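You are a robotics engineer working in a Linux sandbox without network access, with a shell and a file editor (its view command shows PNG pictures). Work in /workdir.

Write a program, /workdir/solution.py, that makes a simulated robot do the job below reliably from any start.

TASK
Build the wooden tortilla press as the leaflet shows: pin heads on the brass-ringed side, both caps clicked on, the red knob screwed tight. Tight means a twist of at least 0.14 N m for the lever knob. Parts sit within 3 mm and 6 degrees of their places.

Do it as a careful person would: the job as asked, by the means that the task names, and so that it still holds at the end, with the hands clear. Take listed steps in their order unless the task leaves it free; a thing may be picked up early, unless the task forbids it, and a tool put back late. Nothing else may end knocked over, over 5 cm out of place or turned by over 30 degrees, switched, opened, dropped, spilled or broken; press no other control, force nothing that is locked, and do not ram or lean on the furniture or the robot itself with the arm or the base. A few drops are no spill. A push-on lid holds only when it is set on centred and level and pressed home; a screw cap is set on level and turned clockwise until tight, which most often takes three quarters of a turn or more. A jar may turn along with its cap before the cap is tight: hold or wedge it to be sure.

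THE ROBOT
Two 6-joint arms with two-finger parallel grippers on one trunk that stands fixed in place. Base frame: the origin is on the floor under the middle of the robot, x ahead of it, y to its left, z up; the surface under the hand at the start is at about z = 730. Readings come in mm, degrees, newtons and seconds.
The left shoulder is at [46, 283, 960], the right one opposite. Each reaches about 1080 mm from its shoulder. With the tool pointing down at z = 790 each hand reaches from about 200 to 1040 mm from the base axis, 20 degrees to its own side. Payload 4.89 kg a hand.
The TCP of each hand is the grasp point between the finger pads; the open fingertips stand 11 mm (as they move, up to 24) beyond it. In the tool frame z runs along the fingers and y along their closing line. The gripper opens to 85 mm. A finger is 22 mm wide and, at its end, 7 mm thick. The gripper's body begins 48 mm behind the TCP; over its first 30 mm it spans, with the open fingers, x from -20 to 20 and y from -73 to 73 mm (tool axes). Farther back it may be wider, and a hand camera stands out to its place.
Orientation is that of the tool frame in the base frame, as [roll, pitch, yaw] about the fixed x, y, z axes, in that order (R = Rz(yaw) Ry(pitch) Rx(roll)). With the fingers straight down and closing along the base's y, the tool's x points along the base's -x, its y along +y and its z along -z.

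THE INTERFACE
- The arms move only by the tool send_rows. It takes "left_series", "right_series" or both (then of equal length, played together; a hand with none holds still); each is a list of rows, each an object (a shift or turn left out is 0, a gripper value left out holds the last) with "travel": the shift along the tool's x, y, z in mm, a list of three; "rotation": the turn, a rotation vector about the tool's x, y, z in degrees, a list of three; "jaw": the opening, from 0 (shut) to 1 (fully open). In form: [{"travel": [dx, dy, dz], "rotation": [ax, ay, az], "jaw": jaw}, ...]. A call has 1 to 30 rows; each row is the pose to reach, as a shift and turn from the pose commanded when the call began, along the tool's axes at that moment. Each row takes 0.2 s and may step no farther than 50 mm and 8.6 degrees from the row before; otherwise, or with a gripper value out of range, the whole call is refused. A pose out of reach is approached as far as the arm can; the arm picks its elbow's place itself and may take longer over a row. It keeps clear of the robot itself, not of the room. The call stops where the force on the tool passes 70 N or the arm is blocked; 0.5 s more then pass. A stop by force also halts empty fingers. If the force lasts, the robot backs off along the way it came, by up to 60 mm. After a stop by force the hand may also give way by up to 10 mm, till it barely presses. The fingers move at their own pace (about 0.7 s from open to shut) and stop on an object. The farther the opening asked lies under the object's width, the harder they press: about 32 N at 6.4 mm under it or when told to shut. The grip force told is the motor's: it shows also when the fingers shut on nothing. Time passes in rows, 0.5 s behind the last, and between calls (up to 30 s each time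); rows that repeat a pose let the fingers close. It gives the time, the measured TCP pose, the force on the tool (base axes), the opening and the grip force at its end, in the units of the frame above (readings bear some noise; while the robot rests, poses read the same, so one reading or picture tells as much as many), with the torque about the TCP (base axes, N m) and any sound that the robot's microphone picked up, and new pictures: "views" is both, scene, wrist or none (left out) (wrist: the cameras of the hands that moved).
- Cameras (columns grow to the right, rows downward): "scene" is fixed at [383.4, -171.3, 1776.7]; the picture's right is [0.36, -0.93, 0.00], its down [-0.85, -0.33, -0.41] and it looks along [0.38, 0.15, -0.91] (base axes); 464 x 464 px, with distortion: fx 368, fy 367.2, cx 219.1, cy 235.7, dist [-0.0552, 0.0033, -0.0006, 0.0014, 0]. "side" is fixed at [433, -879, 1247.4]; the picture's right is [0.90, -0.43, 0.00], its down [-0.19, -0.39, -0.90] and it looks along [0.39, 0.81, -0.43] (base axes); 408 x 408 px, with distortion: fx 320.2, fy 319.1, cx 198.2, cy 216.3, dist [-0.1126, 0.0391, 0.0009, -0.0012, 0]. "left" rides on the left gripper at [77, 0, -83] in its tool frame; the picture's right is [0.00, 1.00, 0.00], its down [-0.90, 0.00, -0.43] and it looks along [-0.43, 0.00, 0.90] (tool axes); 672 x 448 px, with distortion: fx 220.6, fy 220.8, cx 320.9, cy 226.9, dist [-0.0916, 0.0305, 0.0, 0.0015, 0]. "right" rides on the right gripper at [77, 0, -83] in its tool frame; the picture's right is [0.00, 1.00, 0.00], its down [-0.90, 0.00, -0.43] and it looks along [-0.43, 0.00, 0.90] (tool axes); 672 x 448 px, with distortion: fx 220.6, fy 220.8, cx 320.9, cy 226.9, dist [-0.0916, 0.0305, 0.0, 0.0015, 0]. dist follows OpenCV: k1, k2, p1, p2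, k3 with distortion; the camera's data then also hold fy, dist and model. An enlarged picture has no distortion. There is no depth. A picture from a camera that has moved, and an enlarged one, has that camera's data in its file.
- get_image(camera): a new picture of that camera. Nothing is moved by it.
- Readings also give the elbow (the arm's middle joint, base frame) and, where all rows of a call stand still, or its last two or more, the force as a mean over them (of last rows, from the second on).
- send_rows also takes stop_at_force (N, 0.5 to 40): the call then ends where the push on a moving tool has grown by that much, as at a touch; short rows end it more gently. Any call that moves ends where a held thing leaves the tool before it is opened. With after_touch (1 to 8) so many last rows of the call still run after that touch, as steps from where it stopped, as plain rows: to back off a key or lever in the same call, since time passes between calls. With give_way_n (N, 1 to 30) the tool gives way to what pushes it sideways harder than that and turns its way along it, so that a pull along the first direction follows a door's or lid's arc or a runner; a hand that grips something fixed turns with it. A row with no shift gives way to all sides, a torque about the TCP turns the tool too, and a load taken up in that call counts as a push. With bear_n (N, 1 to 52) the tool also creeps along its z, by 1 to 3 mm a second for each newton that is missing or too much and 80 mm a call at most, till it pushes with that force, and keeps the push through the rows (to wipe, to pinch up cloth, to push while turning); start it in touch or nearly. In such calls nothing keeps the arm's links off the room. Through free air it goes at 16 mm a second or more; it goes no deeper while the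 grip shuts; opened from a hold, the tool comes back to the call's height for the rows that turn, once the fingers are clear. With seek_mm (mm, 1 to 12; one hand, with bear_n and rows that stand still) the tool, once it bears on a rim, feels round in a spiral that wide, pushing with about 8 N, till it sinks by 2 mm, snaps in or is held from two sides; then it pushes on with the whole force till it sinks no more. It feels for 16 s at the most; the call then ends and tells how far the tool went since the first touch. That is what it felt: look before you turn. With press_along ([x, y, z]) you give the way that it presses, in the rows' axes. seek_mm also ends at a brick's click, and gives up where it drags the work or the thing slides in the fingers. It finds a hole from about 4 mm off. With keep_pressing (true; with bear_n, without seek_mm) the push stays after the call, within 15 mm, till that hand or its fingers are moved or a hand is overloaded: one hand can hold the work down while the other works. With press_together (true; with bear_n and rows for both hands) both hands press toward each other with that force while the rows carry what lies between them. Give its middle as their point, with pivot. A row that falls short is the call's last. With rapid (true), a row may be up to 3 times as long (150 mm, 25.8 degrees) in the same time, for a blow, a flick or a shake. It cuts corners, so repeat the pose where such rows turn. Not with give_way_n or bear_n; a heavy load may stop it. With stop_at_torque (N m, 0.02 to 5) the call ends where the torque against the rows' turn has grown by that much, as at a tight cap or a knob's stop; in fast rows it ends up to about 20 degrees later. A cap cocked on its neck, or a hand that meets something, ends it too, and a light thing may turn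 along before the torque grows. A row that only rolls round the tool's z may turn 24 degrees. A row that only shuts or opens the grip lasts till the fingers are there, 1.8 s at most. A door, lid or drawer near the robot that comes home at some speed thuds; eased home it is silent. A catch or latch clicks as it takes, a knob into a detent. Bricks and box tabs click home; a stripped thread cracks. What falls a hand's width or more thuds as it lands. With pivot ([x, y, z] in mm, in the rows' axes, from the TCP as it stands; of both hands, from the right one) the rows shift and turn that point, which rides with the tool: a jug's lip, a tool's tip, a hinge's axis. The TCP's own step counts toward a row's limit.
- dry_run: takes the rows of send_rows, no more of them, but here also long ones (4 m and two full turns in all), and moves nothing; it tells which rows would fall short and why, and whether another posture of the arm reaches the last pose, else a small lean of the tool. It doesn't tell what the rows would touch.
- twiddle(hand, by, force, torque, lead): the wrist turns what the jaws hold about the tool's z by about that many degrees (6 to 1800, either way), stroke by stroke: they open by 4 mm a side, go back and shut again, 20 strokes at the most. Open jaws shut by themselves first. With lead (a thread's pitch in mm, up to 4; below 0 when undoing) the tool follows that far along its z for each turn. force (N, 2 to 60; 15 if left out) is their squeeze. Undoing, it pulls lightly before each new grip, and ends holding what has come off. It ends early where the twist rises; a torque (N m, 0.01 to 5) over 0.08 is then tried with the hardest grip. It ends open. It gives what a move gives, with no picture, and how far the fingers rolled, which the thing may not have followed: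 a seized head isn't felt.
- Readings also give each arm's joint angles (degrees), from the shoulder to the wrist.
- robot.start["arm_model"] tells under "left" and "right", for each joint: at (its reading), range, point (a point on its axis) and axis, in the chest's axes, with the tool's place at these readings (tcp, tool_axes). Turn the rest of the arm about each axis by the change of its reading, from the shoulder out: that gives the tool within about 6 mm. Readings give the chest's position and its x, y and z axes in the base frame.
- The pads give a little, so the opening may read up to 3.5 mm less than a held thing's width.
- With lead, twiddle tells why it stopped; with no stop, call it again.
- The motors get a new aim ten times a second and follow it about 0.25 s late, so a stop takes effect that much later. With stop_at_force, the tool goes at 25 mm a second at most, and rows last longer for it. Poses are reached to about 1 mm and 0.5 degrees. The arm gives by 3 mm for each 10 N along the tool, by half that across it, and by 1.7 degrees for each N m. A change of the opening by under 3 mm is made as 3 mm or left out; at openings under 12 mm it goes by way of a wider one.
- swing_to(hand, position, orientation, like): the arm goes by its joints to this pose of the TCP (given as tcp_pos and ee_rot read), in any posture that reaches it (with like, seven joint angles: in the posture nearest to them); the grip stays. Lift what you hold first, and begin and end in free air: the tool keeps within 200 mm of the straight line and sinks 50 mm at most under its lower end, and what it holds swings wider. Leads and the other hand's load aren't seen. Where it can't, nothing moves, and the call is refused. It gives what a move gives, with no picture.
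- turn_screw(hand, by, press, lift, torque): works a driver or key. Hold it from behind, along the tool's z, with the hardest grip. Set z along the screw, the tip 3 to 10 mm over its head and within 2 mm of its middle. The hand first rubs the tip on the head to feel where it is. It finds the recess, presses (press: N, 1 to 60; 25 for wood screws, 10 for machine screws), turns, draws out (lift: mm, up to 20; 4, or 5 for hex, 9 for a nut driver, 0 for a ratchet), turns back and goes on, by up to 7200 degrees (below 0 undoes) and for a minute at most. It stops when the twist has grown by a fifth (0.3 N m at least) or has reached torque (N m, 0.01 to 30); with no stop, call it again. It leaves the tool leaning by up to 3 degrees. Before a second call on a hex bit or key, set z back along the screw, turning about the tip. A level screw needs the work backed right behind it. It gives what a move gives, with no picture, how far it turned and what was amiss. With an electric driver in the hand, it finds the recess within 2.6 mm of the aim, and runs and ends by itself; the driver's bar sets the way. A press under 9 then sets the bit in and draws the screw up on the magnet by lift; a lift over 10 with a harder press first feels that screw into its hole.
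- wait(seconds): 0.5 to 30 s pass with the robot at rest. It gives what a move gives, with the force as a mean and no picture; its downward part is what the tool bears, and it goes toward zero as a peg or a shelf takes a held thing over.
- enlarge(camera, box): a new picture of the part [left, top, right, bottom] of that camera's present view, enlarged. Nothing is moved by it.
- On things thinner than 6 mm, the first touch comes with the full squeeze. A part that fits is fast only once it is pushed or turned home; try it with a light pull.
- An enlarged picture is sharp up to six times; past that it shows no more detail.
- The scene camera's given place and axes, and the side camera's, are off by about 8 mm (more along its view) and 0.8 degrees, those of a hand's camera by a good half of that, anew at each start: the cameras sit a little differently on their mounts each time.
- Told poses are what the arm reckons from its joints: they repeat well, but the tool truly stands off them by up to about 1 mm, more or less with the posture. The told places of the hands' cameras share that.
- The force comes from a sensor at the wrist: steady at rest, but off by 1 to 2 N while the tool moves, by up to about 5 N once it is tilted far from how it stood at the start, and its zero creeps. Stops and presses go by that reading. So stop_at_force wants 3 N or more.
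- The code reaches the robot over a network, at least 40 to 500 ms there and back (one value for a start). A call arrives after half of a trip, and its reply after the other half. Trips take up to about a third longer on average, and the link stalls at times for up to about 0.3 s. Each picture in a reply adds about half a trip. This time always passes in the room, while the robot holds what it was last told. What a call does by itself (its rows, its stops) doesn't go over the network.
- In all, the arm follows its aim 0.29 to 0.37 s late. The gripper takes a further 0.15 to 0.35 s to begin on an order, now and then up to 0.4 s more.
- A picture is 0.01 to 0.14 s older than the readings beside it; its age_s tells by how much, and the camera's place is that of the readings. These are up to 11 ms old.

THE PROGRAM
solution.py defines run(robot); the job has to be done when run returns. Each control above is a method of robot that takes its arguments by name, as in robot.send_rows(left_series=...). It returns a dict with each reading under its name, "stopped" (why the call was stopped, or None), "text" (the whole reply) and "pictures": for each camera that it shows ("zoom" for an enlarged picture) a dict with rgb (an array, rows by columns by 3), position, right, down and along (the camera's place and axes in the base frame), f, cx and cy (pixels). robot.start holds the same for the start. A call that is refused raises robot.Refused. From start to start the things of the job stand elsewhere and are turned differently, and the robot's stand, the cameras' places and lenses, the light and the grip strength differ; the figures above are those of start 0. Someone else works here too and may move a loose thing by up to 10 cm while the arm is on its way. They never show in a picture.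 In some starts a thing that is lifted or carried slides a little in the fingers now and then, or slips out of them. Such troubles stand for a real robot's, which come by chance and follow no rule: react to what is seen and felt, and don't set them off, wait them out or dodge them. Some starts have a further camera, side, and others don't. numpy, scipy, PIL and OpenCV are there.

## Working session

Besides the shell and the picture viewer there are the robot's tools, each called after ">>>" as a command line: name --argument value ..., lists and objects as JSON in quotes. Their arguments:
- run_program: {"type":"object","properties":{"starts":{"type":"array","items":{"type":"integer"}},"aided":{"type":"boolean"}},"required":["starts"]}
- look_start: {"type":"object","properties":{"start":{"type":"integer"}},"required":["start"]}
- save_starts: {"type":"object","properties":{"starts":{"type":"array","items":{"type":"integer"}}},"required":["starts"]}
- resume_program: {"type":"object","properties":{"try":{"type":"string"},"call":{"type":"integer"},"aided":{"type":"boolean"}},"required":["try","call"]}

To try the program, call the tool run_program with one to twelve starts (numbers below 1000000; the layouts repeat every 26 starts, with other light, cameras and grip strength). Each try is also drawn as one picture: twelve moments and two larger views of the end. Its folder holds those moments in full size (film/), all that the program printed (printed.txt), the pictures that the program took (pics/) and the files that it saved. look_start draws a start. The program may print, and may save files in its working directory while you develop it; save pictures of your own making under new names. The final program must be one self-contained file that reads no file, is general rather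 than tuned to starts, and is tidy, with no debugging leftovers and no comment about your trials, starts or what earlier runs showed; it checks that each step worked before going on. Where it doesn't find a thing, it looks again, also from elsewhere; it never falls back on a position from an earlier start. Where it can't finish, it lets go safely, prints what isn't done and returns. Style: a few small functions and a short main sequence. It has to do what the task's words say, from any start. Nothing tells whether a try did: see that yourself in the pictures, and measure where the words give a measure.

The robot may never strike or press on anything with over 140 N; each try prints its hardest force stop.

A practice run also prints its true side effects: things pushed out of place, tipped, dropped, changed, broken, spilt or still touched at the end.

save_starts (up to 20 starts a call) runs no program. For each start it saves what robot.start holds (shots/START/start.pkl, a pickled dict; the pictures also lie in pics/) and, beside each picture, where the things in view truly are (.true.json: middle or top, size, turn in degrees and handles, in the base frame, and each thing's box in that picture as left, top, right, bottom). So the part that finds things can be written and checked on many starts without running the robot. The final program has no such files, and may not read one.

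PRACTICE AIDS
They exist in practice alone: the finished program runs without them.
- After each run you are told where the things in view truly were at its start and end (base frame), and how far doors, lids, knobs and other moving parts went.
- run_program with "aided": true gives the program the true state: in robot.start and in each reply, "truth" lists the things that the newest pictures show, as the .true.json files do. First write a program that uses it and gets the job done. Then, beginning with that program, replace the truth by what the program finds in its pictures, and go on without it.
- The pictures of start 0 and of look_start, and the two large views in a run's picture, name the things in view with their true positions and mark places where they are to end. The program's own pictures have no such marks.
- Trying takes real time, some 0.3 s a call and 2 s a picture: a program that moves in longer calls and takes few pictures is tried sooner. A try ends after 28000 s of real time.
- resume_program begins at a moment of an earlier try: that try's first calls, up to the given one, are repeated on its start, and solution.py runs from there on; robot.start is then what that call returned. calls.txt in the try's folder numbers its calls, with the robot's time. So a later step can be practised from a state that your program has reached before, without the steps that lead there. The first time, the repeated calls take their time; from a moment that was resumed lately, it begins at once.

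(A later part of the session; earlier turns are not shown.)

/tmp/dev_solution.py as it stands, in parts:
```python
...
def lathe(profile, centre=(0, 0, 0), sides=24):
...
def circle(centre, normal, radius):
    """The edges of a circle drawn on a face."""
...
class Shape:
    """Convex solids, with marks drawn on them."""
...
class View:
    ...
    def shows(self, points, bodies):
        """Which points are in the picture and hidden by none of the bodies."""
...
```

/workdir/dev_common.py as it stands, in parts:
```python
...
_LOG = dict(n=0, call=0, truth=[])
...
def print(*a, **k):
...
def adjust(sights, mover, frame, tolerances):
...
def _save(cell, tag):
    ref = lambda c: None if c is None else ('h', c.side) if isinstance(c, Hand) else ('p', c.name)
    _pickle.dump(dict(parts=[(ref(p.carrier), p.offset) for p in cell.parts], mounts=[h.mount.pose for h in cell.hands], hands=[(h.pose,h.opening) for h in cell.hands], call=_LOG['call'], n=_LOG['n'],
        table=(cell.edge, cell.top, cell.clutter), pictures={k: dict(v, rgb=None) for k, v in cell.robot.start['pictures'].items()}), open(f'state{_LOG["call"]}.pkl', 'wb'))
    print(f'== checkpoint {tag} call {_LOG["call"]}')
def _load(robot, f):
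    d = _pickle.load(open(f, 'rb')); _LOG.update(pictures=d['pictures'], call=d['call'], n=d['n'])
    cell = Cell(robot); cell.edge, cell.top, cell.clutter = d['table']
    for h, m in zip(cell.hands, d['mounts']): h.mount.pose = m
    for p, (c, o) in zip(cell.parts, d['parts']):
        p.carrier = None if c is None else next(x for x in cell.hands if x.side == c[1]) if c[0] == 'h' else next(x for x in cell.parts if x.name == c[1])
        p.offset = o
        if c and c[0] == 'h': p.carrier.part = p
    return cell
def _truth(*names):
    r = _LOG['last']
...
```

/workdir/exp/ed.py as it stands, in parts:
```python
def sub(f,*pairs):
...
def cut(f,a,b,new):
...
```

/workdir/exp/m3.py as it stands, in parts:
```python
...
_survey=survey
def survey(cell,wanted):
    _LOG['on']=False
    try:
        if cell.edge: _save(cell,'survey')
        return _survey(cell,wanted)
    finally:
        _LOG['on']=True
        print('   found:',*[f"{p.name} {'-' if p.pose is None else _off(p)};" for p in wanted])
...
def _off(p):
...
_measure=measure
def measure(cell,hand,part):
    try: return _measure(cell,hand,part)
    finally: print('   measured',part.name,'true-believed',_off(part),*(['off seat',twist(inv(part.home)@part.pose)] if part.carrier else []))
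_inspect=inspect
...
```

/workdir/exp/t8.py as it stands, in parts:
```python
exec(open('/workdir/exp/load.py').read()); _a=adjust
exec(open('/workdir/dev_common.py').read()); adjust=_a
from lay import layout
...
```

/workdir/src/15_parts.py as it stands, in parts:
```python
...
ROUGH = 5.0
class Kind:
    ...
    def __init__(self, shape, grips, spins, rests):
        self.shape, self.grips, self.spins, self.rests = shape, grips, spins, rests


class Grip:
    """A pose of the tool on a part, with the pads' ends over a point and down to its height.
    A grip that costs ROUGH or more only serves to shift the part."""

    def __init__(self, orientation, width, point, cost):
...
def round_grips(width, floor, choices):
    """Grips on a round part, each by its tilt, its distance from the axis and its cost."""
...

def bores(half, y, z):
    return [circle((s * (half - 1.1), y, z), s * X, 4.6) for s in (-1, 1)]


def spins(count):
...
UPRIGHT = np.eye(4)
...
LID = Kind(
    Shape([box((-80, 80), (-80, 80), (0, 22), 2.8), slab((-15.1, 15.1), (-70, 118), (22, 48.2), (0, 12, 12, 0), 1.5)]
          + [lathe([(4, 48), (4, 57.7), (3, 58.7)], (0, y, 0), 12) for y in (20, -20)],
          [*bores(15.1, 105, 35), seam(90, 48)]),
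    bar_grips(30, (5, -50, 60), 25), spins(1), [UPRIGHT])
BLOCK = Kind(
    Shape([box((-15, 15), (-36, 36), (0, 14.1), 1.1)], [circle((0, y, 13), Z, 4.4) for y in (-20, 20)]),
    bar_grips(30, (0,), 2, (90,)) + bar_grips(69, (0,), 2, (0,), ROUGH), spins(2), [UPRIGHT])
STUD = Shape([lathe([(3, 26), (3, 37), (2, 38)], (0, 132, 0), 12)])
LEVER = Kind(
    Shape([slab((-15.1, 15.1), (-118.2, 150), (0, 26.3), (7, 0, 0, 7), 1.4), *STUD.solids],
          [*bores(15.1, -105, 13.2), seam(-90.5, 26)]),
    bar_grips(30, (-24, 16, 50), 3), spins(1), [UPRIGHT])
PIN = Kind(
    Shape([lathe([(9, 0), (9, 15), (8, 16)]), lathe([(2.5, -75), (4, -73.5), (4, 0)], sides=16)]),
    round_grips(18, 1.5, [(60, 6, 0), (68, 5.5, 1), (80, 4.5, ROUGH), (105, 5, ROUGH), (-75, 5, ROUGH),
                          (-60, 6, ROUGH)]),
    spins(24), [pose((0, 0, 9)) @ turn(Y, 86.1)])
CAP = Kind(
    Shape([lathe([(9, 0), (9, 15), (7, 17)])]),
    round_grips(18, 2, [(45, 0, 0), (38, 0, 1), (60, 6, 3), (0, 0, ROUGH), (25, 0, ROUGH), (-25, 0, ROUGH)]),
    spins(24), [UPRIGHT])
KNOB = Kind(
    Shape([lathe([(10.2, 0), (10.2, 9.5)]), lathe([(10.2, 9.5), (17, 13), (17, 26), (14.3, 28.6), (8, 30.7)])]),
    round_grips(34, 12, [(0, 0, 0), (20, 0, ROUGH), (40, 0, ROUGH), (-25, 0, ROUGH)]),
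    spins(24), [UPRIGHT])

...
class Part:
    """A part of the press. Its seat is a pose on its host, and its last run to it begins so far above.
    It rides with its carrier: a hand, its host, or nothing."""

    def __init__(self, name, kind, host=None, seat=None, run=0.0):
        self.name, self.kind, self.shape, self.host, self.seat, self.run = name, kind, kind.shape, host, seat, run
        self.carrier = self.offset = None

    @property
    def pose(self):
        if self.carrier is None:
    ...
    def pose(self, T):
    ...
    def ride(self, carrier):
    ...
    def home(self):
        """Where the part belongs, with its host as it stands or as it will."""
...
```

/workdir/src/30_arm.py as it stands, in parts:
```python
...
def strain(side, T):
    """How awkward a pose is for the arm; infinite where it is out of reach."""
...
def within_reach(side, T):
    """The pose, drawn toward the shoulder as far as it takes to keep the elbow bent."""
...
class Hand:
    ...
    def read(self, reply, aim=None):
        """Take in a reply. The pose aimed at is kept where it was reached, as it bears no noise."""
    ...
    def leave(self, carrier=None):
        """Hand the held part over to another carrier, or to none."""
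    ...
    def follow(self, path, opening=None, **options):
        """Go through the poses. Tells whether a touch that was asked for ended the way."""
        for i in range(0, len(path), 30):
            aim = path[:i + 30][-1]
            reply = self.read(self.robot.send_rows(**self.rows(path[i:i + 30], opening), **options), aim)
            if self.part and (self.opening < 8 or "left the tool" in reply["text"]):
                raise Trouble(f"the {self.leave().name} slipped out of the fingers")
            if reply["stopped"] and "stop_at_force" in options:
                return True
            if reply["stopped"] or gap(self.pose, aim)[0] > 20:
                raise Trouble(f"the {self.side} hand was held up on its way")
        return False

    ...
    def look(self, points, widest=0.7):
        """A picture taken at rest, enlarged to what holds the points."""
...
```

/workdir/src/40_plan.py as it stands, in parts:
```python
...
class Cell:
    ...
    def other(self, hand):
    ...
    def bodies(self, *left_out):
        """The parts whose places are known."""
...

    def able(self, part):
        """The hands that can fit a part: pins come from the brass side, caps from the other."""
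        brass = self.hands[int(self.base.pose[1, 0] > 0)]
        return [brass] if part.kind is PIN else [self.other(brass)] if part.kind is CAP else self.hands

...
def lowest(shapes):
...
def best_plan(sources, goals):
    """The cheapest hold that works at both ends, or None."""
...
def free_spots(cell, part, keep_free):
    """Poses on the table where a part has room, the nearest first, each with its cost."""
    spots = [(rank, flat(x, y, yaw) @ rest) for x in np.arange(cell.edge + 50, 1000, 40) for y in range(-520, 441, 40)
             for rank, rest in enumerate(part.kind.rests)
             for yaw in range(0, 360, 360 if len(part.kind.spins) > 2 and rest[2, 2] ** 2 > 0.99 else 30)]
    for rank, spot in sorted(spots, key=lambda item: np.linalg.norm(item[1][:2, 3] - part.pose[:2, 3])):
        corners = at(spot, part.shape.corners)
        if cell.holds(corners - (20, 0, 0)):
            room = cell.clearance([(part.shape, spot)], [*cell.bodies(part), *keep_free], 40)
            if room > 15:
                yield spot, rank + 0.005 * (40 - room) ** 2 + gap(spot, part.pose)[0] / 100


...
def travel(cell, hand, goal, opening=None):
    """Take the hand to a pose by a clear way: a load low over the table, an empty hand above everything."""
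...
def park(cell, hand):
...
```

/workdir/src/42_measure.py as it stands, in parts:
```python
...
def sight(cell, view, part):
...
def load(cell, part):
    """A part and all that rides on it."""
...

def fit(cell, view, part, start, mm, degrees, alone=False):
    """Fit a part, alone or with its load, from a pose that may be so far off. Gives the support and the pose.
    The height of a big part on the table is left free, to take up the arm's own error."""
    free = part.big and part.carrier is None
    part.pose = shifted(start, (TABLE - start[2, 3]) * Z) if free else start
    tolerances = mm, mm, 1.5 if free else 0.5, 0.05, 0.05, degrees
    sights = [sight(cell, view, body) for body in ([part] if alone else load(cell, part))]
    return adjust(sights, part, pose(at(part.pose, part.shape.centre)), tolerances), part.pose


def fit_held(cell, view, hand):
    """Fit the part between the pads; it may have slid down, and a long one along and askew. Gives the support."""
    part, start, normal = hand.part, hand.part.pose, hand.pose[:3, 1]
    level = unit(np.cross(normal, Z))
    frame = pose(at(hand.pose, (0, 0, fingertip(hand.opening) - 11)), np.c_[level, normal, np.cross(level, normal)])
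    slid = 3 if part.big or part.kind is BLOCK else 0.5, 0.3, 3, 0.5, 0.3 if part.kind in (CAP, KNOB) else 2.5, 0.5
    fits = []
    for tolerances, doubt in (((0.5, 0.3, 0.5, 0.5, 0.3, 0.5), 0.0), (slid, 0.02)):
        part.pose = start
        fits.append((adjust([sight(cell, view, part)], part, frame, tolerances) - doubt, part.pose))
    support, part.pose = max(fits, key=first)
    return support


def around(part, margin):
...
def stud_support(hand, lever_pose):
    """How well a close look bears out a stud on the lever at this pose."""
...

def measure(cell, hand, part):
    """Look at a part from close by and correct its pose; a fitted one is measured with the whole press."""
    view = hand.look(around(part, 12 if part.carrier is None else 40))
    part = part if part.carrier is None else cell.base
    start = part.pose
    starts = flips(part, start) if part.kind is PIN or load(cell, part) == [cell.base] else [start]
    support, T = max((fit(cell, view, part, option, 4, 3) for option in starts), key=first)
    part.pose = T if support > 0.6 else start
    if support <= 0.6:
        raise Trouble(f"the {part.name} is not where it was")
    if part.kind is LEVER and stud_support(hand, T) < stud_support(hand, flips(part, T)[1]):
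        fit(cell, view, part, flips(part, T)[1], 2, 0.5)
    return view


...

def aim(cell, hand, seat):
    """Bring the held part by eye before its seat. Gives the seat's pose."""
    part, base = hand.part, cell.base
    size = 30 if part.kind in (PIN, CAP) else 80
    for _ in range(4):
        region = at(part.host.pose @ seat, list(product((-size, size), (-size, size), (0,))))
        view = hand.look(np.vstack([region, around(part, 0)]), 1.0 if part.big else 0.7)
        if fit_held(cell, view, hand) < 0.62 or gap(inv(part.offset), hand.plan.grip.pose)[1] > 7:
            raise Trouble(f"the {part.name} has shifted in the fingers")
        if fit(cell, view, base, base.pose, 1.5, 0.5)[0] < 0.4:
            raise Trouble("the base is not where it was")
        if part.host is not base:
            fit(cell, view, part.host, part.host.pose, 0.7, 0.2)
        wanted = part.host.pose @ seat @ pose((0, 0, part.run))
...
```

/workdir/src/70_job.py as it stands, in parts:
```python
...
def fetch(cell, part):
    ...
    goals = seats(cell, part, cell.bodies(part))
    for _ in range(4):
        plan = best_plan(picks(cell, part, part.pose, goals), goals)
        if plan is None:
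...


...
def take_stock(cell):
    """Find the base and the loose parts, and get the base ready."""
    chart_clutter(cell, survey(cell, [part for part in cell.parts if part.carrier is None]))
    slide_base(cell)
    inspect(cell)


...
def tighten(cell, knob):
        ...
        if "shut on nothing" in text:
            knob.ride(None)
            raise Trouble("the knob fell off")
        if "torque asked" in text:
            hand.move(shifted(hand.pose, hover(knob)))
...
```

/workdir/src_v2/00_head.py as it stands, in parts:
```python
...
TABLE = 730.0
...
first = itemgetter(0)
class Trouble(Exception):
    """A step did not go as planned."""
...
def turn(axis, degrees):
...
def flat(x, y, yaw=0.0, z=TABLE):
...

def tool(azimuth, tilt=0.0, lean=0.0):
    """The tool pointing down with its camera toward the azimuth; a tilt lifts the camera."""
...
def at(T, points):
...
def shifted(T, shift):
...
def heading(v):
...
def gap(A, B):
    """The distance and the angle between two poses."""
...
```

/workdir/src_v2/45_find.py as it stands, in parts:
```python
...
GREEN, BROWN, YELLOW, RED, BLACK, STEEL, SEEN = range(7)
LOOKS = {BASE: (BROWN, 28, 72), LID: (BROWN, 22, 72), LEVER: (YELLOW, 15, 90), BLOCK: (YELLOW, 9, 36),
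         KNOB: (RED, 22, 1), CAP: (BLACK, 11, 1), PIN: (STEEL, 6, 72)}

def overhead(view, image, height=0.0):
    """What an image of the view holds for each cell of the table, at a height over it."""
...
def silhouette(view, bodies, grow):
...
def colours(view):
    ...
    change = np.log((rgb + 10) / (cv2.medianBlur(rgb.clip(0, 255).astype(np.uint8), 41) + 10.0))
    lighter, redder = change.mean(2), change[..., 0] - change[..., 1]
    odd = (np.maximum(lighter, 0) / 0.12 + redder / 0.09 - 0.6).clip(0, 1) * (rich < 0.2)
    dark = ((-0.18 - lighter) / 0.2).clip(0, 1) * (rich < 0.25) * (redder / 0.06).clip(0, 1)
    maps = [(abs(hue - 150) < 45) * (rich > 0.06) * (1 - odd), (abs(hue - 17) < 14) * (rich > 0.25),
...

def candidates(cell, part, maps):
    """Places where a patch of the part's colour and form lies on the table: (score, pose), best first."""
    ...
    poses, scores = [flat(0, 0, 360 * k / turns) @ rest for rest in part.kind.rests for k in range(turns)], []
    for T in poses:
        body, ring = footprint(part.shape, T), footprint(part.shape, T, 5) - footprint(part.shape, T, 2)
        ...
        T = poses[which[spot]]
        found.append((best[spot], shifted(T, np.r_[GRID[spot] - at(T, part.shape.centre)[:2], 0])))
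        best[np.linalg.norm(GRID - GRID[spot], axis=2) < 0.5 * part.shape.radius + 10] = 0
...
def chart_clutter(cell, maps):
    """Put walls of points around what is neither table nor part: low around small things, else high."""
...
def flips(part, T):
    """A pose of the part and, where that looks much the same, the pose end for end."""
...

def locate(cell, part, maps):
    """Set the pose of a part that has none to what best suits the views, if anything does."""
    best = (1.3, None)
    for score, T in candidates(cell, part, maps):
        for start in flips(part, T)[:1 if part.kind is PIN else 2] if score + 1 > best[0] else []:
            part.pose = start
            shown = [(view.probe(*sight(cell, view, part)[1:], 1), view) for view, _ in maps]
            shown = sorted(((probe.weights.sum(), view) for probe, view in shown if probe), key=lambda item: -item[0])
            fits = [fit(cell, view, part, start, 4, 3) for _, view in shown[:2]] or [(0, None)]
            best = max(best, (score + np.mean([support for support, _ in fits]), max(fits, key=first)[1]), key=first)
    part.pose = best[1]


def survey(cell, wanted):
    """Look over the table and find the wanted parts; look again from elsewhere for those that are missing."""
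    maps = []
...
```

```bash
cd /workdir && cat > /tmp/e.py <<'E'
exec(open('exp/ed.py').read())
sub('src/00_head.py','''def tool(azimuth''','''def levelled(T, z):
    return flat(*T[:2, 3], heading(T[:3, 0]), z)


def tool(azimuth''')
sub('src/15_parts.py',
'''def bores(half''','''def upended(width, height, floor):
    """Grips from the underside of a round part, to turn it from its head onto its side."""
    grips = round_grips(width, floor, [(40, 0, ROUGH), (50, 1, ROUGH)])
    for grip in grips:
        grip.pose = tipped(180, height) @ grip.pose
    return grips


def tipped(degrees, height):
    return pose((0, 0, height)) @ turn(Y, degrees)


def bores(half''',
'''(0,), ROUGH), spins(2), [UPRIGHT])''','''(0,), ROUGH), spins(2), [UPRIGHT, tipped(90, 15)])''',
'[pose((0, 0, 9)) @ turn(Y, 86.1)]','[tipped(86.1, 9)]',
'''    Shape([lathe([(9, 0), (9, 15), (7, 17)])]),''','''    Shape([lathe([(9, 0), (9, 15), (7, 17)])], [circle((0, 0, 0), -Z, 4.4)]),''',
'''(25, 0, ROUGH), (-25, 0, ROUGH)]),
    spins(24), [UPRIGHT])''','''(25, 0, ROUGH), (-25, 0, ROUGH)])
    + upended(18, 17, 2), spins(24), [UPRIGHT, tipped(90, 9), tipped(180, 17)])''',
'''(40, 0, ROUGH), (-25, 0, ROUGH)]),
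    spins(24), [UPRIGHT])''','''(40, 0, ROUGH), (50, 0, ROUGH), (-25, 0, ROUGH)])
    + upended(34, 30.7, 4), spins(24), [UPRIGHT, tipped(90, 17), tipped(180, 30.7)])''',
'''        self.shape, self.grips, self.spins, self.rests = shape, grips, spins, rests
''','''        self.shape, self.grips, self.spins, self.rests = shape, grips, spins, rests

    def lying(self, rest, step):
        """A rest turned on the table in steps, as far as that makes a difference."""
        round_one = len(self.spins) > 2 and abs(rest[2, 2]) > 0.99
        return [flat(0, 0, yaw) @ rest for yaw in range(0, 360, 360 if round_one else step)]
''',
'''    It rides with its carrier: a hand, its host, or nothing."""''','''    It rides with its carrier: a hand, its host, or nothing. Doubts count the signs that it has fallen."""''',
'''        self.carrier = self.offset = None
''','''        self.carrier, self.offset, self.doubts = None, None, 0
''')
sub('src/30_arm.py','''                raise Trouble(f"the {self.leave().name} slipped''','''                self.part.doubts += 2
                raise Trouble(f"the {self.leave().name} slipped''')
sub('src/40_plan.py','''    def able(self, part):''','''    def fallen(self, part):
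        """Whether a loose part, or its twin, may lie otherwise than it was set out."""
        return part.loose and sum(twin.doubts for twin in self.parts if twin.kind is part.kind) >= 2

    def able(self, part):''',
'''    spots = [(rank, flat(x, y, yaw) @ rest) for x in np.arange(cell.edge + 50, 1000, 40) for y in range(-520, 441, 40)
             for rank, rest in enumerate(part.kind.rests)
             for yaw in range(0, 360, 360 if len(part.kind.spins) > 2 and rest[2, 2] ** 2 > 0.99 else 30)]
''','''    rest = part.kind.rests[int(len(part.kind.rests) > 2 and part.pose[2, 2] < -0.5)]
    spots = [shifted(T, (x, y, 0)) for T in part.kind.lying(rest, 30)
             for x in np.arange(cell.edge + 50, 1000, 40) for y in range(-520, 441, 40)]
''',
'''    for rank, spot in sorted(spots, key=lambda item: np.linalg.norm(item[1][:2, 3] - part.pose[:2, 3])):''',
'''    for spot in sorted(spots, key=lambda T: np.linalg.norm(T[:2, 3] - part.pose[:2, 3])):''',
'yield spot, rank + 0.005','yield spot, 0.005',
'''    """Poses on the table where a part has room, the nearest first, each with its cost."""''',
'''    """Poses on the table where a part has room, the nearest first, each with its cost.
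    They are upright, except that a part on its head goes onto its side first."""''')
f='src/42_measure.py'
cut(f,'def fit(cell','def fit_held','''def fit(cell, view, part, start, mm, degrees, alone=False):
    """Fit a part, alone or with its load, from a pose that may be so far off. Gives the support and the pose.
    The height of a big part on the table is left free, to take up the arm's own error."""
    part.pose, height, lean = start, 0.5, 0.05
    if part.big and part.carrier is None:
        part.pose, height, lean = (start, 3, 2.5) if start[2, 2] < 0.998 else (levelled(start, TABLE), 1.5, lean)
    sights = [sight(cell, view, body) for body in ([part] if alone else load(cell, part))]
    return adjust(sights, part, pose(at(part.pose, part.shape.centre)), (mm, mm, height, lean, lean, degrees)), part.pose


def in_sight(cell, view, part):
    """How much of a part's outline the view shows."""
    probe = view.probe(*sight(cell, view, part)[1:], 1)
    return probe.weights.sum() if probe else 0


''')
cut(f,'def measure(cell','def aim(','''def tumbles(part):
    """The poses in which a fallen part may lie at its place: on any side, and a big one also leaning."""
    centre, floor = at(part.pose, part.shape.centre), lowest([(part.shape, part.pose)])
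    if part.big:
        leans = [turn((np.cos(a), np.sin(a), 0), lean) for a in np.arange(8) * np.pi / 4 for lean in (9, 18, 27)]
        poses = [T @ lean for T in flips(part, levelled(part.pose, TABLE)) for lean in [UPRIGHT, *leans]]
    else:
        poses = [T for rest in part.kind.rests for T in part.kind.lying(rest, 15)]
    return [shifted(T, np.r_[(centre - at(T, part.shape.centre))[:2], floor - lowest([(part.shape, T)])])
            for T in poses]


def measure(cell, hand, part, anyhow=False):
    """Look at a part from close by and correct its pose; a fitted one is measured with the whole press."""
    view = hand.look(around(part, 12 if part.carrier is None and not anyhow else 40 if part.big else 25))
    part = part if part.carrier is None else cell.base
    start, fits = part.pose, []
    starts = flips(part, start) if part.kind is PIN or load(cell, part) == [cell.base] else [start]
    for option in tumbles(part) if anyhow else starts:
        option = fit(cell, view, part, option, 9 if part.big else 5, 5)[1] if anyhow else option
        support, T = fit(cell, view, part, option, 4, 3)
        fits.append(((support - 0.5) * in_sight(cell, view, part), support, T))
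    _, support, T = max(fits, key=first)
    part.pose = T if support > 0.6 else start
    if support <= 0.6:
        part.doubts += 1
        raise Trouble(f"the {part.name} is not where it was")
    if part.kind is LEVER and stud_support(hand, T) < stud_support(hand, flips(part, T)[1]):
        fit(cell, view, part, flips(part, T)[1], 2, 0.5)
    return view


def go_above(cell, part):
    """Take the handier hand to where its camera looks down on a part. Gives that hand."""
    above = pose(at(part.pose, part.shape.centre) + (-60, 0, 180 if part.big else 130)) @ tool(180, 10)
    hand = min(cell.hands, key=lambda hand: min(strain(hand.side, above), 50) + gap(hand.pose, above)[0] / 100)
    park(cell, cell.other(hand))
    travel(cell, hand, within_reach(hand.side, above), 85)
    return hand


def inspect(cell):
    """Measure the press from above, and how the lid and the lever lie on it."""
    view = measure(cell, go_above(cell, cell.base), cell.base)
    for part in load(cell, cell.base):
        if part.big:
            start = part.pose if part is cell.base else levelled(part.pose, part.home[2, 3])
            fit(cell, view, part, start, 2, 1, alone=True)


''')
f='src/45_find.py'
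sub(f,'''BASE: (BROWN, 28, 72), LID: (BROWN, 22, 72), LEVER: (YELLOW, 15, 90), BLOCK: (YELLOW, 9, 36),
         KNOB: (RED, 22, 1), CAP: (BLACK, 11, 1), PIN: (STEEL, 6, 72)}''','''BASE: (BROWN, 28), LID: (BROWN, 22), LEVER: (YELLOW, 15), BLOCK: (YELLOW, 9),
         KNOB: (RED, 22), CAP: (BLACK, 11), PIN: (STEEL, 6)}''',
'lighter, redder = change.mean(2), change[..., 0] - change[..., 1]','lighter, tinted = change.mean(2), abs(change[..., 0] - change[..., 1])',
'+ redder / 0.09','+ tinted / 0.09','(redder / 0.06)','(tinted / 0.06)')
cut(f,'def candidates(','    for T in poses:','''def candidates(cell, part, maps, level):
    """Places where a patch of the part's colour and form lies on the table, or at a level over it on the wood
    of the press: (score, pose), best first."""
    colour, height = LOOKS[part.kind]
    known = [body for body in cell.bodies(part) if not level or LOOKS[body.kind][0] != BROWN]
    total = sum(overhead(view, image * ~silhouette(view, known, 3)[..., None], level + height) for view, image in maps)
    own, ground, seen = total[..., colour] * cell.top, total[..., BROWN if level else GREEN], total[..., SEEN]
    small = colour in (RED, BLACK, STEEL)
    inside = np.minimum(1.3 * own / (seen + 0.3), 0.9) if small else (own - ground) / (own + ground + 0.1)
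    outside = (3 * ground - 2 * seen if small else ground - 2 * own) / (seen + 0.3)
    poses, scores = part.kind.lying(part.kind.rests[0], 4 if part.big else 5), []
''')
sub(f,'at(T, part.shape.centre)[:2], 0])))','at(T, part.shape.centre)[:2], level])))')
cut(f,'def locate(','def survey(','''def locate(cell, part, maps):
    """Set the pose of a part that has none to what best suits the views, if anything does."""
    fallen = cell.fallen(part)
    best, levels = (0.9 if fallen else 1.3, None), (0, 28, 50) if fallen and not part.big else (0,)
    for score, T in sorted((found for level in levels for found in candidates(cell, part, maps, level)),
                           key=first, reverse=True):
        for start in flips(part, T)[:1 if part.kind is PIN else 2] if score + 1 > best[0] else []:
            part.pose = start
            shown = sorted(((in_sight(cell, view, part), view) for view, _ in maps), key=first, reverse=True)
            fits = [fit(cell, view, part, start, 4, 3) for amount, view in shown[:2] if amount] or [(0, None)]
            best = max(best, (score + np.mean([support for support, _ in fits]), max(fits, key=first)[1]), key=first)
    part.pose = best[1]


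''')
sub('src/70_job.py','''    chart_clutter(cell, survey(cell, [part for part in cell.parts if part.carrier is None]))
''','''    maps = survey(cell, [part for part in cell.parts if part.carrier is None])
    for part in filter(cell.fallen, cell.parts):
        measure(cell, go_above(cell, part), part, anyhow=True)
    chart_clutter(cell, maps)
''','''    for _ in range(4):
        plan = best_plan(picks''','''    for _ in range(6):
        plan = best_plan(picks''',
'''            knob.ride(None)
''','''            knob.ride(None)
            knob.doubts += 2
''')
sub('exp/m3.py',"def measure(cell,hand,part):\n    try: return _measure(cell,hand,part)","def measure(cell,hand,part,anyhow=False):\n    _LOG['on']=not anyhow\n    try:\n        v=_measure(cell,hand,part,anyhow); _LOG['on']=True\n        if anyhow: fit(cell,v,part,part.pose,.1,.1)\n        return v",
"    finally: print('   measured',part.name,'true-believed',_off(part),","    finally: _LOG['on']=True; print('   measured',part.name,'true-believed',_off(part),f'/{np.degrees(np.arccos(part.pose[2,2].clip(-1,1))):.0f}',")
sub('dev_common.py',"parts=[(ref(p.carrier), p.offset) for p in cell.parts],","parts=[(ref(p.carrier), p.offset) for p in cell.parts], doubts=[p.doubts for p in cell.parts],",
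"    return cell\ndef _truth","    for p, n in zip(cell.parts, d.get('doubts', [])): p.doubts = n\n    return cell\ndef _truth")
E
python /tmp/e.py && ./build.sh && cat exp/t8.py | head -40
```

```text
1431 lines
exec(open('/workdir/exp/load.py').read()); _a=adjust
exec(open('/workdir/dev_common.py').read()); adjust=_a
from lay import layout
print=_say
_c=candidates; _f=fit
def candidates(*a):
    global C; C=_c(*a); return C
def fit(*a):
    r=_f(*a); F.append(r[0]); return r
only=sys.argv[2].split(',') if len(sys.argv)>2 else None
for f in sorted(glob.glob(sys.argv[1])):
    k=int(f.split('start')[1].split('/')[0]); d=pickle.load(open(f,'rb')); t0=time.time()
    class R: start=pickle.load(open(f'shots/0/start.pkl','rb'))
    cell=Cell(R); V=[View(l,Body(None,m),85) for l,m in d['views'][:4]]
    maps=[(v,colours(v)) for v in V]; chart_table(cell,maps); print('start',k,'edge',cell.edge)
    tr=[truth_pose(t) for t in (d.get('truth') or layout(k%26))]
    for p in sorted(cell.parts,key=lambda p:list(LOOKS).index(p.kind)):
        F=[]; locate(cell,p,maps); T=[T for kd,T in tr if kd is p.kind]
        err=lambda P:min(np.linalg.norm((at(t,p.shape.centre)-at(P,p.shape.centre))[:2]) for t in T)
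        e=None if p.pose is None else min((np.linalg.norm(at(t,p.shape.centre)-at(p.pose,p.shape.centre)),min(gap(t,p.pose@s)[1] for s in p.kind.spins)) for t in T)
        bad=e is None or e[0]>7 or e[1]>20
        if bad or only and p.name in only: print('  ',p.name,e and np.round(e,0),'BAD' if bad else '',*[f"{s:.2f}{'' if err(P)<15 else 'x'}" for s,P in C],np.round(F,2))
    chart_clutter(cell,maps)
    im=np.full((*GRID.shape[:2],3),60,np.uint8); im[cell.top]=(0,110,0)
    ij=lambda P:np.clip(((P[:,:2]-GRID[0,0])/STEP).round().astype(int),0,np.array(im.shape[:2])-1).T
    for p in cell.bodies(): im[tuple(ij(at(p.pose,p.shape.skin)))]=(255,200,0)
    im[tuple(ij(cell.clutter))]=(0,255,255); im[tuple(ij(cell.clutter[cell.clutter[:,2]>800]))]=(255,0,0)
    Image.fromarray(im[::-1,::-1]).save(f'v/map{k}.png')
    TABLES=globals().get('TABLES',{}); TABLES[k%26]=(cell.edge,cell.top,cell.clutter); pickle.dump(TABLES,open('exp/tables.pkl','wb'))
```

```bash
cd /workdir; ls; wc -l src/*.py; ls runs | tail -30
```

```text
build.sh
dev_common.py
exp
fuzz.sh
lg.sh
mont.py
pics
runs
shots
solution.py
src
src_v1
src_v2
start0
v
   88 src/00_head.py
  121 src/10_shapes.py
   30 src/12_gripper.py
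  155 src/15_parts.py
  130 src/20_vision.py
  145 src/30_arm.py
  210 src/40_plan.py
  137 src/42_measure.py
  140 src/45_find.py
  261 src/70_job.py
 1417 total
015_start0
016_start0
016_start1
016_start2
016_start3
017_start3
018_start0
018_start1
018_start2
018_start3
018_start4
018_start5
019_start2
020_start1
020_start2
020_start4
020_start6
020_start7
020_start8
021_start1
022_start1
022_start10
022_start2
022_start7
022_start8
022_start9
023_start7
024_start10
025_start7
026_start7
```

```bash
cd /workdir; cat src/00_head.py src/10_shapes.py src/12_gripper.py src/15_parts.py
```

```text
"""Assemble the wooden tortilla press in the leaflet's order.

The hand cameras are calibrated on the fingers, the parts are found by colour and measured by
fitting their edges, and every grasp and path is checked for reach and clearance.
Units are mm, degrees and newtons; poses are 4 x 4 matrices in the robot's base frame.
"""
from collections import namedtuple
from contextlib import suppress
from functools import lru_cache
from itertools import product
from operator import itemgetter

import cv2
import numpy as np
from scipy.ndimage import gaussian_filter1d
from scipy.spatial import ConvexHull
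from scipy.spatial.transform import Rotation

X, Y, Z = np.eye(3)
TABLE = 730.0
SIDES = {"left": 1, "right": -1}
first = itemgetter(0)


class Trouble(Exception):
    """A step did not go as planned."""


# ---------------------------------------------------------------- poses

def unit(v):
    return np.asarray(v, float) / np.linalg.norm(v)


def pose(position=(0, 0, 0), rotation=np.eye(3)):
    T = np.eye(4)
    T[:3, :3], T[:3, 3] = rotation, position
    return T


def turn(axis, degrees):
    return pose(rotation=Rotation.from_rotvec(unit(axis) * np.radians(degrees)).as_matrix())


def flat(x, y, yaw=0.0, z=TABLE):
    return pose((x, y, z)) @ turn(Z, yaw)


def levelled(T, z):
    return flat(*T[:2, 3], heading(T[:3, 0]), z)


def tool(azimuth, tilt=0.0, lean=0.0):
    """The tool pointing down with its camera toward the azimuth; a tilt lifts the camera."""
    return turn(Z, azimuth) @ turn(X, 180 + lean) @ turn(Y, tilt)


def inv(T):
    return pose(-T[:3, :3].T @ T[:3, 3], T[:3, :3].T)


def at(T, points):
    return np.asarray(points, float) @ T[:3, :3].T + T[:3, 3]


def shifted(T, shift):
    return pose(T[:3, 3] + shift, T[:3, :3])


def nudge(v):
    """The pose of a shift and a rotation vector, six numbers."""
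    return pose(v[:3], Rotation.from_rotvec(v[3:], degrees=True).as_matrix())


def twist(T):
    return np.r_[T[:3, 3], Rotation.from_matrix(T[:3, :3]).as_rotvec(degrees=True)]


def heading(v):
    return np.degrees(np.arctan2(v[1], v[0]))


def gap(A, B):
    """The distance and the angle between two poses."""
    v = twist(inv(A) @ B)
    return np.linalg.norm(v[:3]), np.linalg.norm(v[3:])


# ---------------------------------------------------------------- shapes

class Solid:
    """A convex body. An edge is its two ends and the normals of its two faces."""

    def __init__(self, points, rounding=0.0):
        points = np.array(points, float)
        hull = ConvexHull(points)
        normals = hull.equations[:, :3]
        self.corners, self.rounding = points[hull.vertices], rounding
        self.planes = np.unique(hull.equations.round(6), axis=0)
        self.edges = np.array([[*points[np.delete(hull.simplices[i], k)], normals[i], normals[j]]
                               for i, others in enumerate(hull.neighbors) for k, j in enumerate(others)
                               if j > i and normals[i] @ normals[j] < 0.99999])
        self.centre = (points.min(0) + points.max(0)) / 2
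        self.radius = np.linalg.norm(points - self.centre, axis=1).max()


def box(xs, ys, zs, rounding=0.0):
    return Solid(list(product(xs, ys, zs)), rounding)


def slab(xs, ys, zs, radii, rounding=0.0):
    """A box whose four edges along x have radii: bottom near, bottom far, top far, top near."""
    outline = []
    for k, r in enumerate(radii):
        y, z = ys[0] + r if k in (0, 3) else ys[1] - r, zs[0] + r if k < 2 else zs[1] - r
        outline += [(y + r * np.cos(a), z + r * np.sin(a))
                    for a in np.radians(180 + 90 * k + np.linspace(0, 90, 6 if r else 1))]
    return Solid([(x, y, z) for x in xs for y, z in outline], rounding)


def lathe(profile, centre=(0, 0, 0), sides=24):
    angles = np.arange(sides) * 2 * np.pi / sides
    return Solid(np.add([(r * np.cos(a), r * np.sin(a), z) for r, z in profile for a in angles], centre))


def circle(centre, normal, radius):
    """The edges of a circle drawn on a face."""
    u = np.cross(normal, Y)
    angles = np.linspace(0, 2 * np.pi, 21)[:, None]
    rim = centre + radius * (np.cos(angles) * u + np.sin(angles) * np.cross(normal, u))
    return np.array([[a, b, normal, normal] for a, b in zip(rim, rim[1:])])


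def seam(y, z):
    """The edge of a joint line across the top of a bar."""
    return np.array([[(-13, y, z), (13, y, z), Z, Z]])


def spread(counts):
    """For edges that get so many points each: every point's edge, and how far along it lies."""
    index = np.repeat(np.arange(len(counts)), counts)
    return index, (np.arange(len(index)) - np.repeat(np.cumsum(counts) - counts, counts) + 0.5) / counts[index]


class Shape:
    """Convex solids, with marks drawn on them."""

    def __init__(self, solids, marks=()):
        self.solids = solids
        self.edges = np.vstack([s.edges for s in solids] + list(marks))
        self.rounding = np.concatenate([np.full(len(s.edges), s.rounding) for s in solids]
                                       + [np.zeros(len(mark)) for mark in marks])
        self.bend = (self.edges[:, 2] * self.edges[:, 3]).sum(1)
        self.lengths = np.linalg.norm(self.edges[:, 1] - self.edges[:, 0], axis=1)
        self.corners = np.vstack([s.corners for s in solids])
        self.centre = (self.corners.min(0) + self.corners.max(0)) / 2
        self.radius = np.linalg.norm(self.corners - self.centre, axis=1).max()
        index, along = spread((self.lengths // 9).astype(int))
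        skin = np.vstack([self.corners, self.edges[index, 0]
                          + along[:, None] * (self.edges[index, 1] - self.edges[index, 0])])
        self.skin = skin[np.unique((skin / 3).round(), axis=0, return_index=True)[1]]

    def outline(self, eye, step):
        """Points on the contours, creases and marks that face the eye, their directions and weights."""
        a, b, n1, n2 = self.edges.transpose(1, 0, 2)
        ray = (eye - a) / np.linalg.norm(eye - a, axis=1)[:, None]
        f1, f2, drawn = (ray * n1).sum(1), (ray * n2).sum(1), self.bend > 0.99999
        contour = f1 * f2 < 0
        crease = ((self.bend < 0.6) | drawn) & (np.minimum(f1, f2) > 0.2)
        out = np.where(contour[:, None], n1 * abs(f2)[:, None] + n2 * abs(f1)[:, None], n1 + n2)
        inset = out / np.linalg.norm(out, axis=1)[:, None] - (n1 + n2) / (1 + self.bend)[:, None]
        counts = np.ceil(self.lengths / step).astype(int) * (contour | crease)
        i, along = spread(counts)
        points = a[i] + (b - a)[i] * along[:, None] + inset[i] * self.rounding[i, None]
        weights = self.lengths[i] / counts[i] / step * np.where(contour | drawn, 1.0, 0.4)[i]
        lift = (n1 * 1.5 * drawn[:, None] - inset * self.rounding[:, None])[i]
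        return points, (b - a)[i] / self.lengths[i, None], weights, points + lift

    def hides(self, eye, points):
        """Which points the shape hides from the eye."""
        rays = eye - points
        far = np.linalg.norm(rays, axis=1)
        rays, hidden = rays / far[:, None], np.zeros(len(points), bool)
        for solid in self.solids:
            near = ~hidden & (np.linalg.norm(np.cross(solid.centre - points, rays), axis=1) < solid.radius)
            if near.any():
                rate = rays[near] @ solid.planes[:, :3].T + 1e-9
                cross = -(points[near] @ solid.planes[:, :3].T + solid.planes[:, 3] + 0.05) / rate
                hidden[near] = (np.where(rate < 0, cross, 0.2).max(1).clip(0.2)
                                < np.minimum(np.where(rate > 0, cross, 1e9).min(1), far[near]))
        return hidden

    def distance(self, points, limit):
        """How near the nearest of the points is, up to the limit; below zero inside."""
        for solid in self.solids:
            near = points[((points - solid.centre) ** 2).sum(1) < (solid.radius + max(limit, 0)) ** 2]
            if len(near):
                limit = min(limit, (near @ solid.planes[:, :3].T + solid.planes[:, 3]).max(1).min())
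        return limit


def apart(a, A, b, B, limit):
    """The clearance between the shapes a and b at the poses A and B, up to the limit."""
    if np.linalg.norm(at(A, a.centre) - at(B, b.centre)) > a.radius + b.radius + limit:
        return limit
    T = inv(B) @ A
    return a.distance(at(inv(T), b.skin), b.distance(at(T, a.skin), limit))


def fingertip(opening):
    """How far the fingertips stand beyond the TCP."""
    return np.sqrt(57.15 ** 2 - (opening / 2 - 4.9) ** 2) - 32.0


@lru_cache(None)
def pad(side, opening):
    tip, arc = fingertip(opening), np.radians(np.linspace(0, 90, 5))
    outline = [(6.2 + 4.8 * np.cos(a), tip - 4.8 + 4.8 * np.sin(a)) for a in arc] + [(11, tip - 37.3)]
    return Solid([(s * x, side * (opening / 2 + y), z) for s in (-1, 1) for x, z in outline for y in (0.2, 6.7)])


@lru_cache(None)
def gripper(opening):
    """The palm, the fingers and their links in the tool frame."""
    tip, half = fingertip(opening), opening / 2
    knuckle = np.interp(opening, (0, 85), (62, 70)), np.interp(opening, (0, 85), (-58, -84))
    solids = [Solid([(x, s * y, z) for x in (-20, 20) for s in (-1, 1) for y, z in ((21, -47), (41, -75), (41, -100))])]
    for s in (-1, 1):
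        links = [(19.5, half + 1, tip - 39), (19.5, half + 8, tip - 34), (14, half + 29, tip - 36),
                 (14, half + 33, tip - 44), (14, *knuckle), (14, knuckle[0] - 8, knuckle[1] - 9), (19.5, 6, -75)]
        solids += [pad(s, opening), box((-7.5, 7.5), (s * (half + 6), s * (half + 13.5)), (tip - 38, tip - 2)),
                   Solid([(k * x, s * y, z) for x, y, z in links for k in (-1, 1)])]
    return Shape(solids)


WRIST = Shape([lathe([(41, -100), (41, -290)], sides=12), box((-58, -20), (-18, 18), (-120, -80)),
               Solid([(x, y, z) for x, z in ((35, -127), (97, -104), (86, -75), (60, -87)) for y in (-18, 18)])])
HOUSING = Shape([lathe([(45, -58), (45, 134)], sides=12)])
TUBE = Shape([lathe([(35, -62), (62, -30), (62, 330)], sides=12)])
# ---------------------------------------------------------------- the parts
# A part's x runs along the hinge pins, away from the brass; it goes to its seat along its -z.

LOW, TALL = (105, 63), (-105, 103)
SPARE, LET_GO = 16, 7
ROUGH = 5.0


class Kind:
    """A shape, the grips on it, the turns that leave it as it is, and the ways it rests on the table."""

    def __init__(self, shape, grips, spins, rests):
        self.shape, self.grips, self.spins, self.rests = shape, grips, spins, rests

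    def lying(self, rest, step):
        """A rest turned on the table in steps, as far as that makes a difference."""
        round_one = len(self.spins) > 2 and abs(rest[2, 2]) > 0.99
        return [flat(0, 0, yaw) @ rest for yaw in range(0, 360, 360 if round_one else step)]


class Grip:
    """A pose of the tool on a part, with the pads' ends over a point and down to its height.
    A grip that costs ROUGH or more only serves to shift the part."""

    def __init__(self, orientation, width, point, cost):
        T = orientation @ pose((0, 0, 11 - fingertip(width)))
        low = min(at(T, pad(s, w).corners)[:, 2].min() for s in (-1, 1) for w in (width, width + SPARE))
        self.pose, self.width, self.cost = shifted(T, np.subtract(point, low * Z)), width, cost


def bar_grips(width, places, floor, azimuths=(90, -90), extra=0.0):
    return [Grip(tool(azimuth, tilt, lean), width, (0, y, floor),
                 extra + abs(tilt) / 20 + (ROUGH + abs(lean) / 5 if lean or y != places[0] else 0))
            for y in places for azimuth in azimuths
            for tilt, lean in [(t, 0) for t in (0, 15, -15, 30, -30, 45)] + [(0, k) for k in (12, -12, 24, -24)]]


def round_grips(width, floor, choices):
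    """Grips on a round part, each by its tilt, its distance from the axis and its cost."""
    return [Grip(tool(0, tilt), width, (-np.sign(tilt) * aside, 0, floor), cost) for tilt, aside, cost in choices]


def upended(width, height, floor):
    """Grips from the underside of a round part, to turn it from its head onto its side."""
    grips = round_grips(width, floor, [(40, 0, ROUGH), (50, 1, ROUGH)])
    for grip in grips:
        grip.pose = tipped(180, height) @ grip.pose
    return grips


def tipped(degrees, height):
    return pose((0, 0, height)) @ turn(Y, degrees)


def bores(half, y, z):
    return [circle((s * (half - 1.1), y, z), s * X, 4.6) for s in (-1, 1)]


def spins(count):
    return [turn(Z, 360 * k / count) for k in range(count)]


UPRIGHT = np.eye(4)
BASE = Kind(
    Shape([box((-80, 80), (-125, 125), (0, 28), 2.8), box((-15.8, 15.8), (-125, -119), (28, 89))]
          + [slab((s * 15.8, s * 31.6), ys, (28, top), (0, 0, 16, 16), 0.8)
             for s in (-1, 1) for ys, top in (((-125, -85), 121), ((81.3, 125), 81))],
          [c for y, z in (LOW, TALL) for c in bores(31.6, y, z) + [circle((-32.2, y, z), -X, 14)]]),
    [Grip(tool(azimuth, tilt), 63, (0, y, z - 8), abs(tilt) / 20)
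     for y, z in (LOW, TALL) for azimuth in (90, -90) for tilt in (0, 20, -20)],
    spins(1), [UPRIGHT])
LID = Kind(
    Shape([box((-80, 80), (-80, 80), (0, 22), 2.8), slab((-15.1, 15.1), (-70, 118), (22, 48.2), (0, 12, 12, 0), 1.5)]
          + [lathe([(4, 48), (4, 57.7), (3, 58.7)], (0, y, 0), 12) for y in (20, -20)],
          [*bores(15.1, 105, 35), seam(90, 48)]),
    bar_grips(30, (5, -50, 60), 25), spins(1), [UPRIGHT])
BLOCK = Kind(
    Shape([box((-15, 15), (-36, 36), (0, 14.1), 1.1)], [circle((0, y, 13), Z, 4.4) for y in (-20, 20)]),
    bar_grips(30, (0,), 2, (90,)) + bar_grips(69, (0,), 2, (0,), ROUGH), spins(2), [UPRIGHT, tipped(90, 15)])
STUD = Shape([lathe([(3, 26), (3, 37), (2, 38)], (0, 132, 0), 12)])
LEVER = Kind(
    Shape([slab((-15.1, 15.1), (-118.2, 150), (0, 26.3), (7, 0, 0, 7), 1.4), *STUD.solids],
          [*bores(15.1, -105, 13.2), seam(-90.5, 26)]),
    bar_grips(30, (-24, 16, 50), 3), spins(1), [UPRIGHT])
PIN = Kind(
    Shape([lathe([(9, 0), (9, 15), (8, 16)]), lathe([(2.5, -75), (4, -73.5), (4, 0)], sides=16)]),
    round_grips(18, 1.5, [(60, 6, 0), (68, 5.5, 1), (80, 4.5, ROUGH), (105, 5, ROUGH), (-75, 5, ROUGH),
                          (-60, 6, ROUGH)]),
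    spins(24), [tipped(86.1, 9)])
CAP = Kind(
    Shape([lathe([(9, 0), (9, 15), (7, 17)])], [circle((0, 0, 0), -Z, 4.4)]),
    round_grips(18, 2, [(45, 0, 0), (38, 0, 1), (60, 6, 3), (0, 0, ROUGH), (25, 0, ROUGH), (-25, 0, ROUGH)])
    + upended(18, 17, 2), spins(24), [UPRIGHT, tipped(90, 9), tipped(180, 17)])
KNOB = Kind(
    Shape([lathe([(10.2, 0), (10.2, 9.5)]), lathe([(10.2, 9.5), (17, 13), (17, 26), (14.3, 28.6), (8, 30.7)])]),
    round_grips(34, 12, [(0, 0, 0), (20, 0, ROUGH), (40, 0, ROUGH), (50, 0, ROUGH), (-25, 0, ROUGH)])
    + upended(34, 30.7, 4), spins(24), [UPRIGHT, tipped(90, 17), tipped(180, 30.7)])


class Body:
    """Something whose pose is estimated."""

    def __init__(self, shape, where):
        self.shape, self.pose = shape, where


class Part:
    """A part of the press. Its seat is a pose on its host, and its last run to it begins so far above.
    It rides with its carrier: a hand, its host, or nothing. Doubts count the signs that it has fallen."""

    def __init__(self, name, kind, host=None, seat=None, run=0.0):
        self.name, self.kind, self.shape, self.host, self.seat, self.run = name, kind, kind.shape, host, seat, run
        self.carrier, self.offset, self.doubts = None, None, 0

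    @property
    def pose(self):
        if self.carrier is None:
            return self.offset
        return None if self.carrier.pose is None else self.carrier.pose @ self.offset

    @pose.setter
    def pose(self, T):
        self.offset = T if self.carrier is None else inv(self.carrier.pose) @ T

    def ride(self, carrier):
        self.carrier, self.pose = carrier, self.pose

    def rides_on(self, part):
        return self.carrier is part or isinstance(self.carrier, Part) and self.carrier.rides_on(part)

    @property
    def big(self):
        return self.shape.radius > 100

    @property
    def loose(self):
        return self.carrier is None and self.host is not None

    @property
    def home(self):
        """Where the part belongs, with its host as it stands or as it will."""
        return (self.host.home if self.host.loose else self.host.pose) @ self.seat


def kit():
    """The parts in the leaflet's order."""
    base = Part("base", BASE)
    lid = Part("lid", LID, base, pose((0, 0, 28)), 105)
    block = Part("block", BLOCK, lid, pose((0, 0, 48)), 25)
    lever = Part("lever", LEVER, base, pose((0, 0, 90)), 45)
    knob = Part("knob", KNOB, lever, pose((0, 132, 26)), 30)
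    low, tall = ([Part(f"{name} pin", PIN, base, pose((-32.2, *hinge)) @ turn(Y, -90), 95),
                  Part(f"{name} cap", CAP, base, pose((32, *hinge)) @ turn(Y, 90), 22)]
                 for name, hinge in (("lid", LOW), ("lever", TALL)))
    return [base, lid, *low, block, lever, *tall, knob]
```

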